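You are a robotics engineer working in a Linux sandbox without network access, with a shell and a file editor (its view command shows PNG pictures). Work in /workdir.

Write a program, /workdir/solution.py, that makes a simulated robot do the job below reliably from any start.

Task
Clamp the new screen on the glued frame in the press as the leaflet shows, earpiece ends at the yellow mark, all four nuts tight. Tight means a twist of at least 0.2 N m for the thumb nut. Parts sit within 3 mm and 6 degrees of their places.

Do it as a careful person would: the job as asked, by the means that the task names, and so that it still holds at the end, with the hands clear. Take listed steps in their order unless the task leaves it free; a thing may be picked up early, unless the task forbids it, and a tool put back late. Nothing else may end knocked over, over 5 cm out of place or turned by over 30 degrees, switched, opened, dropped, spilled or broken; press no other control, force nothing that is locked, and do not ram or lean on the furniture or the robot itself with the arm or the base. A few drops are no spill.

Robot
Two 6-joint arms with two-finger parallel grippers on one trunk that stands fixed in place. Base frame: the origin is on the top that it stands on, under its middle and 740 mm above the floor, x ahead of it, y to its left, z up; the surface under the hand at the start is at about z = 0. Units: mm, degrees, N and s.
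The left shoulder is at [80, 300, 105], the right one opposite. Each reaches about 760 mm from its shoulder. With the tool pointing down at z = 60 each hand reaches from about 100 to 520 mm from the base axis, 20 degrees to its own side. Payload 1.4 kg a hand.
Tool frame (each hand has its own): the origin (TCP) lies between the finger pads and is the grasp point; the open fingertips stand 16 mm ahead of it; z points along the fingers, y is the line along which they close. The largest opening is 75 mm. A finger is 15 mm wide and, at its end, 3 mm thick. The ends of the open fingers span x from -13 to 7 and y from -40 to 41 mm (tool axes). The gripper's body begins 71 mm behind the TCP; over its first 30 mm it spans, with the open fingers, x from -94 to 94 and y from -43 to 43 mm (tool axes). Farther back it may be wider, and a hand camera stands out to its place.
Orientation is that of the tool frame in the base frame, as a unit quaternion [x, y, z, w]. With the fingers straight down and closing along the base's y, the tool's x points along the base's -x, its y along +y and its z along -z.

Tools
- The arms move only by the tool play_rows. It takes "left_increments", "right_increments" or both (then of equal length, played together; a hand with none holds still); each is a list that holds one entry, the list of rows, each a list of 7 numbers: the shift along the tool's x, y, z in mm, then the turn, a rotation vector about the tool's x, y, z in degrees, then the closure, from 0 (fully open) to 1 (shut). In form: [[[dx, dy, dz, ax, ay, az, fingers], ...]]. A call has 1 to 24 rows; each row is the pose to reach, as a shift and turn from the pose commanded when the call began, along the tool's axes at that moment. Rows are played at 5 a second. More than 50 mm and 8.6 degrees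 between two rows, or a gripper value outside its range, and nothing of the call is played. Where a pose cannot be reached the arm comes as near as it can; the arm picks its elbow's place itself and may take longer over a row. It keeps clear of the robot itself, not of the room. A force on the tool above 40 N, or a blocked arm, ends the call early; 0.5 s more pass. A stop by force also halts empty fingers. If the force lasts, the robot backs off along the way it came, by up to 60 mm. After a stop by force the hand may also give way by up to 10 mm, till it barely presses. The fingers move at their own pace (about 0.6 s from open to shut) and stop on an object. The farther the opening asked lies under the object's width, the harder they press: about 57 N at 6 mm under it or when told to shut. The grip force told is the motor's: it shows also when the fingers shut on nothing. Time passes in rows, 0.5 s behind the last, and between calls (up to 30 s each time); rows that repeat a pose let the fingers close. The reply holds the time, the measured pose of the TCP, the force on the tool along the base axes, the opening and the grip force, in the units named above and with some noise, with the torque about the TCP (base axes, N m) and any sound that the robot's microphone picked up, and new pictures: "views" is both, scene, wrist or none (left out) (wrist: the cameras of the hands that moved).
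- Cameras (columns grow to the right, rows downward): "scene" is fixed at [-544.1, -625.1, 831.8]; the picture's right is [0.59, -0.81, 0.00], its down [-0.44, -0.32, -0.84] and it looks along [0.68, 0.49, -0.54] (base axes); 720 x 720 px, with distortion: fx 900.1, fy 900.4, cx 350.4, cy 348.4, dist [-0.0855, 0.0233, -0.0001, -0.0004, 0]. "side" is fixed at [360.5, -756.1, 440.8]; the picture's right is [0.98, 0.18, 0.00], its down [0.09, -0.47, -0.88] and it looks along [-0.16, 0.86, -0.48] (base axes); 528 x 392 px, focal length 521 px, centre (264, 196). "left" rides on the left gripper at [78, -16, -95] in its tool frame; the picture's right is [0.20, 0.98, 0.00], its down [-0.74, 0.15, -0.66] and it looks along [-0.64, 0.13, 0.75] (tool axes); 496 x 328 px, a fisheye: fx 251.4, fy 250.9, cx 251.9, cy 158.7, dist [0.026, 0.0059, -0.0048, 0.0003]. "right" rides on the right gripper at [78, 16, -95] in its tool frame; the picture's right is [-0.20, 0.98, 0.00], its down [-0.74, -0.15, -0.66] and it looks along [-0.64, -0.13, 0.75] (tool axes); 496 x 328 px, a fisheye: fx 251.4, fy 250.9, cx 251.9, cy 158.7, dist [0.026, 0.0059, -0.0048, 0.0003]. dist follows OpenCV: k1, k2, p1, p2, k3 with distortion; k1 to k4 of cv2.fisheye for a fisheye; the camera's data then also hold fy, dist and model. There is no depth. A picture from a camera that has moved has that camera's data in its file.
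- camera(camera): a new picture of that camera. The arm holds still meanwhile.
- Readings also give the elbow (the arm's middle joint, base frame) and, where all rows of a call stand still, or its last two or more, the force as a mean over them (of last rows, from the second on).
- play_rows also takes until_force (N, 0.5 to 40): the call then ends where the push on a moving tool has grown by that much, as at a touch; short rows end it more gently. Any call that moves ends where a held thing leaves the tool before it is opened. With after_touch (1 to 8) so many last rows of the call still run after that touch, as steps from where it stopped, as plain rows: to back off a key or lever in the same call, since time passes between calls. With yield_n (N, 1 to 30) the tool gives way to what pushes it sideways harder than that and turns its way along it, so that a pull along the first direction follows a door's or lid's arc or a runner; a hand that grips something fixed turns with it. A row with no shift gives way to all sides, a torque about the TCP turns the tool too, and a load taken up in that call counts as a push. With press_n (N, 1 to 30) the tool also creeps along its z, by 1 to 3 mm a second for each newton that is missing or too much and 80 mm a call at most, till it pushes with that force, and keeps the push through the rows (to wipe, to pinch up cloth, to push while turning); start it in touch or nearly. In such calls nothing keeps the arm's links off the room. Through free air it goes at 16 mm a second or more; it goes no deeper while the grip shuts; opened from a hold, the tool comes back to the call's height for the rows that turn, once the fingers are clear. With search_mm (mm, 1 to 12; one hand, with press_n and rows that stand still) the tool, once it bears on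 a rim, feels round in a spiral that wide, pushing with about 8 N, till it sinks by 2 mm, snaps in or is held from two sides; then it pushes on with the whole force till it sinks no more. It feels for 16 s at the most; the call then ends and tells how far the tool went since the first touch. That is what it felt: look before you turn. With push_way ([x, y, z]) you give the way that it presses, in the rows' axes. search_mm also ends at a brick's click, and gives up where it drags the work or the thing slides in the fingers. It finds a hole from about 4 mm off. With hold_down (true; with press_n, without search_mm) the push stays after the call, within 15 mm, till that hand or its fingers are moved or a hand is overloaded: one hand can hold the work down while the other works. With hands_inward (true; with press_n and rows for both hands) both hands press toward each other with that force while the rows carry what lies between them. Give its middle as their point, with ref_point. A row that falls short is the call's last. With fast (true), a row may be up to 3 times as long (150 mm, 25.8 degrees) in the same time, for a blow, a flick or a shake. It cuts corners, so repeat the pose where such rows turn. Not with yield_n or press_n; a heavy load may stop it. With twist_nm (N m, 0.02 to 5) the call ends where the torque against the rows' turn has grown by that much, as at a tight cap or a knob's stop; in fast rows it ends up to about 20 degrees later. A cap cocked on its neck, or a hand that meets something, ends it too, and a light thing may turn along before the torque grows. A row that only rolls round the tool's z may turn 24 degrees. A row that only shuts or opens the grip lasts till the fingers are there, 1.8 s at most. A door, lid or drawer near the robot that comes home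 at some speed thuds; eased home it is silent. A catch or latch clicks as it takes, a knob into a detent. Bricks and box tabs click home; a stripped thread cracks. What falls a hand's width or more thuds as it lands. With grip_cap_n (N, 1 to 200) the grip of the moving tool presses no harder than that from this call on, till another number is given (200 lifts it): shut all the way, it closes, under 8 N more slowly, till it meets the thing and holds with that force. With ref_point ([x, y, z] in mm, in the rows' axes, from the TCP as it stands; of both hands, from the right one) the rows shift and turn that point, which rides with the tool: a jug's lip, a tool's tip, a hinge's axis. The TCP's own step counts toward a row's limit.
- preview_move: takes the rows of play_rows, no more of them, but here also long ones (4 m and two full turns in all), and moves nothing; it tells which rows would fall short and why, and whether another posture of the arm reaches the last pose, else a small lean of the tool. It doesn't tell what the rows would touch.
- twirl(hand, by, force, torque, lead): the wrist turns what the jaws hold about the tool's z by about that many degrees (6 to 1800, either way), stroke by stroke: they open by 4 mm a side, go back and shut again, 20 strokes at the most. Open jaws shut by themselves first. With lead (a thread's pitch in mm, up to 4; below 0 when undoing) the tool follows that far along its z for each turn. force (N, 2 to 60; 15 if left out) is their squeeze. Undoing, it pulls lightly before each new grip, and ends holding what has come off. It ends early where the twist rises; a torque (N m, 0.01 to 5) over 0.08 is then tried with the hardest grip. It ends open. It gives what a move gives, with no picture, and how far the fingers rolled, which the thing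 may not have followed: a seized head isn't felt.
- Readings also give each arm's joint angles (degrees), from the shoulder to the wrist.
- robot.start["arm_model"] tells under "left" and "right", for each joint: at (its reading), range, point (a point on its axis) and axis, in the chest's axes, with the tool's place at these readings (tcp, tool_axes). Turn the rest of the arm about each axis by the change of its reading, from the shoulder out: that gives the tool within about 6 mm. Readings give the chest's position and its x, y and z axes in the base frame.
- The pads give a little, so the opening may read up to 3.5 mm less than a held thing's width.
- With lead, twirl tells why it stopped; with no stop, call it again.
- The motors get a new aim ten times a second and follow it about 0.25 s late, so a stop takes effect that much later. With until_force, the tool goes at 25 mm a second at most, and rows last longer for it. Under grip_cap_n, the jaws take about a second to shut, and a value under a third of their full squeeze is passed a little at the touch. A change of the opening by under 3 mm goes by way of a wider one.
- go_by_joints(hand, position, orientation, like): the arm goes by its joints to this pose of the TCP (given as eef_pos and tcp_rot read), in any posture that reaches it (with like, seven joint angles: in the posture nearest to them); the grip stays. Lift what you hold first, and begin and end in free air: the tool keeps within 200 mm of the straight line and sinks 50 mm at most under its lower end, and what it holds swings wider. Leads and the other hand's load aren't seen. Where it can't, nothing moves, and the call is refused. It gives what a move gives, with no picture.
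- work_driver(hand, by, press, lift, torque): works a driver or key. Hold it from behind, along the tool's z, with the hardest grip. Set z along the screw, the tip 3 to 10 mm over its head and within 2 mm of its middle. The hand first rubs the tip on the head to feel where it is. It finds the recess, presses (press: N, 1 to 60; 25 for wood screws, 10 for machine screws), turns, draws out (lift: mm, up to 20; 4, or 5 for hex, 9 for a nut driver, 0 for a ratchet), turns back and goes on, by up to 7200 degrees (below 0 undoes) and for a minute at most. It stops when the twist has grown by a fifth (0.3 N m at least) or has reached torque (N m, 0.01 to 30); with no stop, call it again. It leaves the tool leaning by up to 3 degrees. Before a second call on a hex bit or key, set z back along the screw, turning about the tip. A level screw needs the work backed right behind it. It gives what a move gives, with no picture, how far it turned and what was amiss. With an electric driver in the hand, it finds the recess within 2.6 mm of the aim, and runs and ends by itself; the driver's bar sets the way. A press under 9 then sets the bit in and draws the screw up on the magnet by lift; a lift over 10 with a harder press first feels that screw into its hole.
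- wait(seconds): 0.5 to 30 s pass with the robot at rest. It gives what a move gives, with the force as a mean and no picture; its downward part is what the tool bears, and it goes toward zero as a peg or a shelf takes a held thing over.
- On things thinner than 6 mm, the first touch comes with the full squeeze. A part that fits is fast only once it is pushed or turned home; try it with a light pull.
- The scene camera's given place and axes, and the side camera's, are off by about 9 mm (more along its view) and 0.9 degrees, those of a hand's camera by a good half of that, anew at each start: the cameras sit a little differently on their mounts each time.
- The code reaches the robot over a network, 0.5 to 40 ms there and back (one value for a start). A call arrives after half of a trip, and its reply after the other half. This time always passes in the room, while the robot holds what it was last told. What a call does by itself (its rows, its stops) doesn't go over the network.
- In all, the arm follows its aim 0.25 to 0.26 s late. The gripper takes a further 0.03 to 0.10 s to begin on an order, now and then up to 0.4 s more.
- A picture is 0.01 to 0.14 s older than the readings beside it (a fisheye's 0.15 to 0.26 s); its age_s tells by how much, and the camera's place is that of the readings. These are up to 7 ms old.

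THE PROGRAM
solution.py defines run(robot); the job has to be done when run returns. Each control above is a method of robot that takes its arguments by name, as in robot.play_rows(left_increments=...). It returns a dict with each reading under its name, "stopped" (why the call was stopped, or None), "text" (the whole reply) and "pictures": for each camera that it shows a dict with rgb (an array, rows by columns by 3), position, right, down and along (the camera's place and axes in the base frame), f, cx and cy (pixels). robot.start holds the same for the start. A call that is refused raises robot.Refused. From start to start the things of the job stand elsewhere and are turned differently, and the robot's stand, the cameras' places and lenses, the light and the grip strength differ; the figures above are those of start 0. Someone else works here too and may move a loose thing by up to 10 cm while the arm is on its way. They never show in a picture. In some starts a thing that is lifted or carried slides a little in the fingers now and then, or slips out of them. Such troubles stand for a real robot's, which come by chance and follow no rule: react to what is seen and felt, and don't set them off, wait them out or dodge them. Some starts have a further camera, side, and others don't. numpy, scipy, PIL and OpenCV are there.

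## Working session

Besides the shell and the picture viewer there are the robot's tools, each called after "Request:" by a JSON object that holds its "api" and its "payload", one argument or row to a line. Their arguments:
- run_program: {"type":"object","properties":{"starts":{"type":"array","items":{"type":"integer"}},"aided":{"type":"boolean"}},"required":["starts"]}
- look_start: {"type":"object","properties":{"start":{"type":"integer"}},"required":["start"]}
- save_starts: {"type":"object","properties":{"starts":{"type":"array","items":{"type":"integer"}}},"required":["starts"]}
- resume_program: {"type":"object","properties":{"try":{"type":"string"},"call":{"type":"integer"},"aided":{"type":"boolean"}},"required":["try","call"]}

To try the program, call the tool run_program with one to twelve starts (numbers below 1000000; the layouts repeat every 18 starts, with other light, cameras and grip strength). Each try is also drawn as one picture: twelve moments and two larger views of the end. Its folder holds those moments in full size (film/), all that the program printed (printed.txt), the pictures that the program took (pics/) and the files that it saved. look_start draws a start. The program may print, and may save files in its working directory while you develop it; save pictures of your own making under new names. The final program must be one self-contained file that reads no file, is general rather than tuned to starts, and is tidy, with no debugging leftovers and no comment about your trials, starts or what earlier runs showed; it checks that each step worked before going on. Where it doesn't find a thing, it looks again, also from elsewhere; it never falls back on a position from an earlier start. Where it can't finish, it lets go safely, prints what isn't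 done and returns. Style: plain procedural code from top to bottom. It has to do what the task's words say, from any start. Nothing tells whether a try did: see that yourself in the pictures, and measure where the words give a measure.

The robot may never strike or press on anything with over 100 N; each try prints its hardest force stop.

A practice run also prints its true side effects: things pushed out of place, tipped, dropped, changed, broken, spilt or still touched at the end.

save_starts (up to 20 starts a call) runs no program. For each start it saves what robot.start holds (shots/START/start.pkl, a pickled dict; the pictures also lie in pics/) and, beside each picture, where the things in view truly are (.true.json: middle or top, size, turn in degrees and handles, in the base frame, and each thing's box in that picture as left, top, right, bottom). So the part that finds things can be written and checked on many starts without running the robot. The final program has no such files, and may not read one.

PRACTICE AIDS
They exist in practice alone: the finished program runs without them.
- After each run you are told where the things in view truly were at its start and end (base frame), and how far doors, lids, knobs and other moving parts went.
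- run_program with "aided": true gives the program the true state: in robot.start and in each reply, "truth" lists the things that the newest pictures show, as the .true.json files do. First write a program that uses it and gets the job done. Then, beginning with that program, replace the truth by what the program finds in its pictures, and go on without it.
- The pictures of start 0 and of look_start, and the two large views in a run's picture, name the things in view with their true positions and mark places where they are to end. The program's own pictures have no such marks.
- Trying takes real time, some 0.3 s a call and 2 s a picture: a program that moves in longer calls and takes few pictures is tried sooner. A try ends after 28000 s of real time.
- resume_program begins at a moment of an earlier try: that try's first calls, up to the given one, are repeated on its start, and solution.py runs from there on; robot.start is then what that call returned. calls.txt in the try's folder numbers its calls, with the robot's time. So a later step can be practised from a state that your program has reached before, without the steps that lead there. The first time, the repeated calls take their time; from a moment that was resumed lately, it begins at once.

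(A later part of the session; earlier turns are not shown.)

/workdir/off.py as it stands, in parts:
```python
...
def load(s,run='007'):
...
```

```bash
cd /workdir && cat src/e_planning.py m_survey.py off.py t25.py t33.py t34.py
```

```text
# ---------------------------------------------------------------- room for the gripper

# A finger at depths along the tool's z: its back edge (x) and its thickness. Its front face is at x = 5.5.
FINGER_DEPTH = np.array([-62, -51, -47, -38, -21, -12, 0, 16.0])
FINGER_BACK = np.array([-98, -98, -80, -60, -40, -31, -20, -6.0])
FINGER_THICKNESS = np.array([26, 24.5, 22, 18, 11, 7.7, 5.7, 3.0])
MARGINS = (1.5, 4, 8)
HOVER = 45.0


def gripper_points(opening, arm):
    """Points on the gripper, its camera and its wrist, in tool axes."""
    points = []
    for depth in (16, 12, 7, 1, -5, -12, -19, -26, -33, -40, -46, -51, -62):
        back, thick = np.interp(depth, FINGER_DEPTH, FINGER_BACK), np.interp(depth, FINGER_DEPTH, FINGER_THICKNESS)
        for x in np.linspace(back, 5.5, int((5.5 - back) / 7) + 2):
            across = np.linspace(0, thick, int(thick / 7) + 2) if x in (back, 5.5) else (0, thick)
            points += [(x, side * (opening / 2 + y), depth) for y in across for side in (-1, 1)]
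    points += [(x, y, z) for x in np.linspace(-98, 5, 9) for y in np.linspace(-56, 56, 9) for z in (-64, -100)]
    camera = apply(arm.mount, np.stack(np.meshgrid(*[[-13, 0, 13]] * 3), -1).reshape(-1, 3))
    stalk = np.linspace(arm.mount[:3, 3] + [0, 0, 2], [-15, 0, -108], 12)
    wrist = np.vstack([ring(radius, depth, (-44, 0), 12) for radius, depth in ((35, -125), (60, -150), (70, -200))])
    return np.vstack([points, camera, stalk, wrist])


def foot_of(arm):
    return twist(arm.error[10:16]) @ arm.base @ shift(60, 300 * arm.side, 0)


def obstacle_maps(without=None):
    """Heights of all that stands in the way but one part, widened by each of the margins."""
    heights = floor_map()
    for stud in STUDS:
        raise_map(heights, ring(3, STUD_TOP, stud))
    for part in TABLE.loose:
        if part is not without:
            points = solid(part.kind, part.pose)
            for top in np.linspace(points[:, 2].min(), points[:, 2].max(), 1 if part.kind.round else 6, endpoint=False)[::-1]:
                piece = points if part.kind.round else sample_line(points[len(part.kind.body) // 2:len(part.kind.body)], 3)[0]
                higher = piece[piece[:, 2] > top]
                raise_map(heights, higher, None if part.kind.round else higher[:, 2].min() + np.ptp(piece[:, 2]) / 6)
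    for rise in range(0, 320, 8):
        edge = apply(TABLE.leaflet, [[-4, -215, rise], [-4, 215, rise]])
        raise_map(heights, np.vstack([edge, edge + [150, 0, 0]]), edge[0, 2] + 7)
    feet = [foot_of(arm) for arm in ARMS]
    for foot in feet:
        raise_map(heights, apply(foot, ring(48, 70)))
        raise_map(heights, apply(foot, ring(58, 160)) * [1, 1, 1])
    raise_map(heights, apply(shift((feet[0] + feet[1])[:3, 3] / 2) @ turn('z', np.arctan2(*(feet[0] - feet[1])[:2, 3] * [-1, 1])),
                             ring(62, 400, (-45, 0))))
    discs = [np.hypot(*np.ogrid[-int(m):int(m) + 1, -int(m):int(m) + 1]) <= m for m in MARGINS]
    return [cv2.dilate(heights, disc.astype(np.uint8)) for disc in discs]


def crowding(poses, points, maps):
    """0 where the points have room all round, more where they have less, infinite where they would touch."""
    placed = apply(poses, points)
    remoteness = ramp(np.linalg.norm(points - [0, 0, 10], axis=1), 15, 90)
    cost = np.zeros(len(poses))
    for heights, margin, price in zip(maps, MARGINS, (np.inf, 2.0, 0.7)):
        cost[np.any(placed[..., 2] < height_at(heights, placed) + 2 * margin * remoteness, axis=1)] += price
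    return cost


def pose_costs(arm, poses, opening, maps):
    """How awkward it is for an arm to come straight down to each of these poses; infinite where it cannot."""
    room = np.minimum(joint_room(joints_for(arm, poses)), joint_room(joints_for(arm, shift(HOVER * UP) @ poses)) + 2)
    cost = np.where(room > 3.5, 3 * ramp(-room, -10, -3) ** 2, np.inf)
    cost += ramp(np.linalg.norm(poses[:, :2, 3] - foot_of(arm)[:2, 3], axis=1), 350, 650) * 1.5
    usable = np.isfinite(cost)
    cost[usable] += crowding(poses[usable], gripper_points(opening, arm), maps)
    return cost


# ---------------------------------------------------------------- choosing a grasp

FINGER_FACE = np.array([(x, 0, z) for z in np.arange(16, -12, -1.0)
                        for x in np.arange(5.5, np.interp(z, FINGER_DEPTH, FINGER_BACK), -1.0)])
TIP_HEIGHT = {PEG: 4.0, PAD: 0.0, FRAME: -1.5, SCREEN: -2.0}   # of the fingertips over a part's underside, if not 2 mm


def pinch(yaw, tilt, half, tip):
    """Tool pose, from a body's middle, with the fingertips at a height over its underside and the pads centred on it."""
    face = apply(pointing(yaw, tilt), FINGER_FACE)
    lowest = face[:, 2].min()
    middle = face[face[:, 2] < lowest + min(2 * half - tip, 12)].mean(0)
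    return shift(-middle[0], -middle[1], tip - half - lowest) @ pointing(yaw, tilt)


def turns_of(kind):
    """The turns about its z that leave a part looking the same."""
    return turn('z', np.radians(np.arange(0, 360, 10 if kind.round else 180 if kind.symmetric else 360)))


def upright(kind, pose):
    """The same pose, described with the part's z up where its two faces are alike."""
    return pose @ turn('y', np.pi) if pose[2, 2] < 0 and kind in (SPACER, NUT, BAR) else pose


def grasps(part):
    """Ways to take a part, as (its possible poses, the tool's pose in the part's frame, a price)."""
    kind, pose = part.kind, upright(part.kind, part.pose)
    if pose[2, 2] > 0.5:
        tilts = (-30, -20, -10, 0, 7, 14, 21, 28, 35, 42)
        offsets = (0,) if kind.round else (0, -8, 8, -16, 16, -24, 24) if kind is BAR else (0, -7, 7, -14, 14)
        return [(pose @ turns_of(kind), shift(0, offset, 0) @ pinch(yaw, tilt, kind.half, TIP_HEIGHT.get(kind, 2.0)),
                 ((tilt - 8) / 25) ** 2 + (offset / 18) ** 2)
                for yaw in ((0,) if kind.round else (90,) if kind.symmetric else (90, -90)) for tilt in tilts for offset in offsets]
    ways = []   # a round part on its side: the fingers close across it and lean along its axis
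    axis = pose[:3, 2]
    heading = np.degrees(np.arctan2(axis[1], axis[0]))
    level = shift(pose[:3, 3]) @ turn('z', np.radians(heading)) @ turn('y', np.arccos(axis[2]))
    for lying in [level] if kind is PEG else [level, level @ turn('y', np.pi)]:
        for yaw in (0, 180):
            for tilt in (-34, -30, -25, -20, 35, 40, 44, 48):
                tool = shift(apply(lying, [[0, 0, -2 if kind is PEG else 0]])[0]) @ pinch(heading + yaw, tilt, kind.width / 2, 1.5)
                ways.append(((lying @ turn('z', np.radians(yaw)))[None], inverse(lying @ turn('z', np.radians(yaw))) @ tool, 1.0))
    return ways


def best_place(arm, kind, grasp, goals, maps):
    """The cheapest of these goals for a part in this grasp, as (cost, goal, the tool's pose there)."""
    poses = (np.array(goals)[:, None] @ turns_of(kind) @ grasp).reshape(-1, 4, 4)
    cost = pose_costs(arm, poses, kind.width + 7, maps)
    best = int(np.argmin(cost))
    return cost[best], goals[best // len(turns_of(kind))], poses[best]


def open_width(kind):
    return min(75.0, kind.width + 20)


def plan_transfer(part, goals, arms=ARMS):
    """The cheapest way to take a part to one of these goals, or None."""
    maps, plans = obstacle_maps(part), []
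    for arm in arms:
        for poses, grasp, price in grasps(part):
            costs = pose_costs(arm, poses @ grasp, open_width(part.kind), maps)
            if np.isfinite(costs.min()):
                cost, goal, _ = best_place(arm, part.kind, grasp, goals, maps)
                plans.append(Record(arm=arm, part=part, pose=poses[np.argmin(costs)], grasp=grasp, goal=goal,
                                    cost=price + 0.7 * costs.min() + cost))
    return min((plan for plan in plans if np.isfinite(plan.cost)), key=lambda plan: plan.cost, default=None)

SURVEY=[(45, 0, 95, 80, 10, -50), (35, 5, 95, 75, 20, -65), (25, 10, 90, 75, 25, -60), (20, -5, 100, 70, 0, -55), (-5, 15, 85, 75, 30, -80), (-5, 0, 95, 75, 20, -90), (-20, -5, 100, 75, 5, -95),(-10, 5, 90, 65, 0, 20),(-40,15,75,70,0,0), (-70, 5, 95, 80, -20, 70)]
def run(robot):
    take_readings(robot.start); log('start',truth=robot.start.get('truth'))
    for arm in ARMS:
        q=backward(arm,shift(380,400*arm.side,260)@pointing(25*arm.side,60))
        restart_rows(robot,arm,mirrored(arm,(10,5,90,65,0,0)))
        glide(robot,arm,q); V=[look(robot,arm)]
        play(robot,arm,[q]*3,0.66); V.append(look(robot,arm))
        f=calibrate_mount(arm,V); arm.mount=f.pose; note(arm.name,f.matched,f.sighted)
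        for s in SURVEY:
            glide(robot,arm,mirrored(arm,s),closure=0); look(robot,arm)
        glide(robot,arm,mirrored(arm,(10,5,90,65,0,0)))
    L,R=ARMS
    glide(robot,L,backward(L,shift(330,50,190)@pointing(-90,25)))
    for yaw,g in((0,0),(0,0.8),(45,0.8),(90,0),(90,.8),(-45,0.8),(-65,0.8)):
        q=backward(R,shift(330,-130,165)@pointing(yaw,10)); note(joint_room(q))
        glide(robot,R,q,closure=g); play(robot,R,[q]*3); look(robot,L); log('other',q=R.joints,w=R.opening)
    pickle.dump(LOG,open('log.pkl','wb'))
from lib import *
import lib
from mont import mont
S12=(0,2,3,4,5,7,9,10,12,14,15,17)
def load(s,run='007'):
    L=pickle.load(open(f'runs/{run}_start{s}/log.pkl','rb')); P=[e for e in L if e['tag']=='pic']; arms=[new_arm('left',1),new_arm('right',-1)]; lib.ARMS[:]=arms; out=[]
    for k,arm in enumerate(arms):
        V=[]
        for e in P[12*k+2:12*k+12]:
            arm.mount=e['mount']; arm.joints=e['q']; arm.opening=e['w']; V.append(make_view(arm,e['pic']))
        assert calibrate_arm(arm,V); out+=V
    tr=L[0]['truth']; pad=[t for t in tr if t['name']=='bed pad'][0]['centre']; O=np.array([pad[0]-90,pad[1]-205,0])
    return arms,out,[dict(t,c=np.array(t['centre'])-O) for t in tr],O,L
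def bgr(v,sc=1):
    im=np.clip(v.rgb,0,255).astype(np.uint8)[...,::-1].copy()
    return cv2.resize(im,None,fx=sc,fy=sc,interpolation=cv2.INTER_CUBIC) if sc!=1 else im
from off import *
D={s:load(s)[:4] for s in S12}; pickle.dump(D,open('v/survey.pkl','wb'))
ims=[];lab=[]
for s,k in((0,18),(3,19),(4,19),(14,18),(7,8),(17,16)):
    ims.append(bgr(D[s][1][k])); lab.append(s)
mont(ims,'v/a.png',3,1.33,lab)
from off import *
D=pickle.load(open('v/survey.pkl','rb')); L0=TABLE.leaflet; R={}
for s,(arms,V,tr,O) in D.items():
    lib.ARMS[:]=arms; TABLE.leaflet=L0; TABLE.loose=[]; TABLE.placed=[]; find_leaflet(V); find_parts(V,KINDS)
    R[s]=(TABLE.leaflet,[(KINDS.index(p.kind),p.pose,p.merit) for p in TABLE.loose])
    print(s,[sum(p.kind is k for p in TABLE.loose) for k in KINDS],[min([round(p.merit,2) for p in TABLE.loose if p.kind is k]+[9]) for k in KINDS],[ (p.kind.name[-5:],p.pose[:3,3].round().tolist(),round(np.degrees(np.arccos(p.pose[2,2])))) for p in TABLE.loose if p.kind is NUT and p.pose[2,2]<.98],[round(p.pose[1,1],2) for p in TABLE.loose if not p.kind.symmetric])
pickle.dump(R,open('v/found.pkl','wb'))
from off import *
D=pickle.load(open('v/survey.pkl','rb')); R=pickle.load(open('v/found.pkl','rb'))
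def tl(G): return round(np.degrees(np.arctan2(G[0,2]*np.sign(G[1,1]) if abs(G[1,1])>.5 else -G[1,2]*np.sign(G[0,1]),-G[2,2])))
for s,(arms,V,tr,O) in D.items():
    lib.ARMS[:]=arms; TABLE.leaflet=R[s][0]; TABLE.loose=[Record(kind=KINDS[k],pose=T) for k,T,m in R[s][1]]; TABLE.placed=[]; o=[]; t0=time.time()
    for k in KINDS:
        goals=list(k.goals)
        for p in [p for p in TABLE.loose if p.kind is k]:
            pl=plan_transfer(p,goals)
            if pl is None: o.append(f'{k.name[-5:]}:NONE{p.pose[:2,3].round().astype(int).tolist()}t{np.degrees(np.arccos(p.pose[2,2])):.0f}'); g=goals[0]
            else: o.append(f'{pl.arm.name[0]}{tl(pl.grasp)}/{pl.cost:.0f}'); g=pl.goal
            goals=[x for x in goals if x is not g]; TABLE.loose.remove(p); TABLE.placed.append(Record(kind=k,pose=g))
        o.append('|')
    print(s,O[:2],' '.join(o),round(time.time()-t0))
```

View /workdir/start0/pics/000_scene.png

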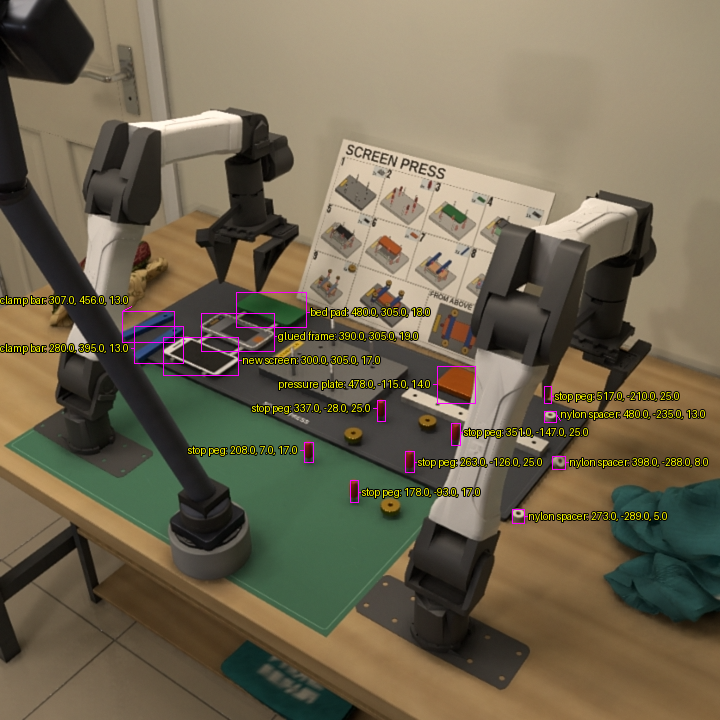

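```bash
cd /workdir && ls runs v shots | head -120; time python3 t34.py; python3 -c "
import pickle
D=pickle.load(open('v/survey.pkl','rb'))
" 2>&1 | tail -1
```

```text
runs:
002_start3
003_start0
004_start0
004_start16
004_start3
004_start7
005_start12
005_start8
006_start1
006_start2
007_start0
007_start10
007_start12
007_start14
007_start15
007_start17
007_start2
007_start3
007_start4
007_start5
007_start7
007_start9

shots:
0
1
10
11
12
13
14
15
16
17
2
3
4
5
6
7
8
9

v:
a.png
b.png
fing.pkl
found.pkl
m0.png
m1.png
m2.png
mounts.pkl
press.pkl
survey.pkl
truth.pkl
0 [390. 100.] l7/0 l7/0 r14/1 l7/0 l14/1 r21/2 | d pad:NONE[91, 205]t1 | l7/3 | l7/3 | r28/3 | l7/0 l7/0 | r14/1 r28/1 r28/2 l35/2 | b nut:NONE[-29, -195]t0 l7/2 l7/0 l42/4 | 5
2 [390. 100.] r14/1 r0/2 r21/2 r35/2 r28/2 l14/1 | d pad:NONE[91, 205]t2 | l7/3 | l7/3 | r28/4 | l7/0 l14/0 | l7/0 pacer:NONE[222, -246]t90 r14/1 pacer:NONE[-145, -145]t89 | r21/1 l21/1 l14/1 l21/3 | 4
3 [340. 100.] r7/1 l7/0 l7/0 l21/1 l7/0 r14/1 | d pad:NONE[90, 206]t0 | l7/3 | l7/3 | r21/2 | l7/0 l7/0 | r14/0 r28/1 l21/1 r28/2 | l7/2 r28/2 l14/2 | 5
4 [340. 150.] l7/0 l7/0 r14/1 l0/0 l0/1 p peg:NONE[-167, -101]t91 | d pad:NONE[91, 205]t1 | l7/3 | l7/3 | r28/3 | l7/0 l7/0 | l21/1 l7/1 r28/3 pacer:NONE[-149, -297]t91 | l7/2 l7/1 l7/1 | 5
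5 [390. 100.] r14/1 r21/2 r-10/2 r35/3 l21/2 l14/1 | d pad:NONE[91, 205]t1 | l7/3 | l7/3 | l7/2 | l28/2 l14/1 | l7/0 r21/1 pacer:NONE[-238, -257]t90 r35/2 | r21/3 l7/2 r35/3 l21/2 | 4
7 [390.  50.] r7/0 r7/1 r14/1 r28/2 r21/2 r42/4 | d pad:NONE[91, 206]t1 | l7/3 | l7/3 | r21/4 | l7/1 l7/0 | l7/0 r-10/1 l28/2 r28/2 | r14/2 r-20/3 r28/2 l21/2 | 4
9 [390. 100.] l7/0 l21/1 p peg:NONE[217, -246]t0 r0/1 r21/2 p peg:NONE[-156, -50]t98 | d pad:NONE[91, 205]t1 | l7/3 | l7/3 | r28/4 | p bar:NONE[-67, 384]t27 l7/0 | r14/1 l7/0 l14/0 pacer:NONE[141, -407]t90 | l14/2 l7/2 | 4
10 [390. -50.] r7/0 r7/0 r7/0 l7/0 l21/2 r35/2 | d pad:NONE[91, 205]t1 | l14/3 | l14/4 | plate:NONE[147, -297]t11 | l14/1 l28/2 | r7/0 r14/0 r14/0 r21/1 | b nut:NONE[-78, -379]t0 l28/2 r7/0 | 3
12 [390. 100.] l7/0 r14/1 l21/1 l7/0 l21/2 r21/2 | d pad:NONE[90, 206]t1 | l7/3 | l7/3 | r28/5 | l7/1 l7/0 | l7/0 r21/1 pacer:NONE[-265, -315]t90 r35/2 | l14/2 l7/2 l14/1 l21/2 | 4
14 [340.  50.] r7/0 r0/0 l7/0 r7/1 r14/1 p peg:NONE[-193, -353]t0 | d pad:NONE[91, 205]t2 | l7/3 | l7/3 | r35/7 | l-30/7 l7/0 | r7/0 r14/1 r21/1 pacer:NONE[-185, 11]t90 | l7/2 r14/1 r21/3 | 4
15 [340. 100.] l0/1 r7/0 l7/0 r7/0 l7/1 r42/3 | d pad:NONE[90, 205]t1 | l7/3 | l7/3 | r28/3 | l7/0 l7/0 | l7/0 l70/4 r60/6 l14/0 | l7/2 r-20/2 b nut:NONE[-143, -79]t48 b nut:NONE[-145, -367]t34 | 4
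17 [340. -50.] r7/0 l0/0 r7/0 r7/0 p peg:NONE[-205, -272]t0 r7/1 | d pad:NONE[91, 204]t1 | l7/3 | l7/4 | r7/3 | l7/0 l21/1 | r0/0 r0/0 l14/1 r14/1 | b nut:NONE[-56, -298]t0 r7/2 r7/2 r7/1 | 4
real	0m50.268s
user	0m48.704s
sys	0m1.402s
```

```bash
cd /workdir; df -h . | tail -1; du -sh runs; ls runs/007_start0 runs/007_start0/pics | head -30; head -5 runs/007_start0/calls.txt | cut -c1-250; python3 - <<'E'
import json,glob
seen={}
for f in glob.glob('shots/*/**/*.true.json',recursive=True):
    d=json.load(open(f))
    for t in (d if isinstance(d,list) else d.get('things',[])):
        seen.setdefault(t['name'],t)
for k,t in seen.items(): print(t)
E
```

```text
/dev/vda        252G  2.6G   79G   4% /
521M	runs
runs/007_start0:
calls.txt
film
film.png
log.pkl
notes.txt
pics
printed.txt
solution.py

runs/007_start0/pics:
000_left.json
000_left.png
000_right.json
000_right.png
000_scene.json
000_scene.png
000_side.json
000_side.png
003_left.json
003_left.png
006_left.json
006_left.png
008_left.json
008_left.png
011_left.json
011_left.png
013_left.json
013_left.png
016_left.json
1 1.0 s go_by_joints
2 3.4 s play_rows
3 4.1 s play_rows
4 5.7 s play_rows
5 6.4 s play_rows
{'name': 'bed pad', 'centre': [430.0, 305.0, 18.0], 'size': [124.0, 58.0, 6.0], 'yaw': -90.0, 'tilt': 0, 'foot_top_z': [15.0, 21.0], 'box': [329, 149, 358, 172]}
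{'name': 'glued frame', 'centre': [340.0, 305.0, 19.0], 'size': [124.0, 58.0, 7.0], 'yaw': -90.0, 'tilt': 0, 'foot_top_z': [15.0, 22.0], 'box': [295, 149, 322, 173]}
{'name': 'new screen', 'centre': [250.0, 305.0, 17.0], 'size': [124.0, 58.0, 4.0], 'yaw': -90.0, 'tilt': 0, 'foot_top_z': [15.0, 19.0], 'box': [262, 150, 286, 172]}
{'name': 'pressure plate', 'centre': [448.0, -279.0, 14.0], 'size': [124.0, 58.0, 12.0], 'yaw': -51.0, 'tilt': 0, 'foot_top_z': [8.0, 20.0], 'box': [375, 298, 462, 363]}
{'name': 'stop peg', 'centre': [218.0, 46.0, 25.0], 'size': [12.0, 12.0, 34.0], 'yaw': -4.0, 'tilt': 0, 'foot_top_z': [8.0, 42.0], 'box': [261, 205, 266, 220]}
{'name': 'clamp bar', 'centre': [340.0, 405.0, 13.0], 'size': [18.0, 128.0, 10.0], 'yaw': -90.0, 'tilt': 0, 'foot_top_z': [8.0, 18.0], 'box': [281, 143, 328, 149]}
{'name': 'nylon spacer', 'centre': [235.0, -146.0, 13.0], 'size': [16.0, 16.0, 9.0], 'yaw': -69.0, 'tilt': 0, 'foot_top_z': [8.0, 17.0], 'box': [271, 271, 280, 281]}
{'name': 'thumb nut', 'centre': [125.0, -116.0, 7.0], 'size': [26.0, 26.0, 14.0], 'yaw': 35.0, 'tilt': 0, 'foot_top_z': [0.0, 14.0], 'box': [203, 263, 214, 271]}
```

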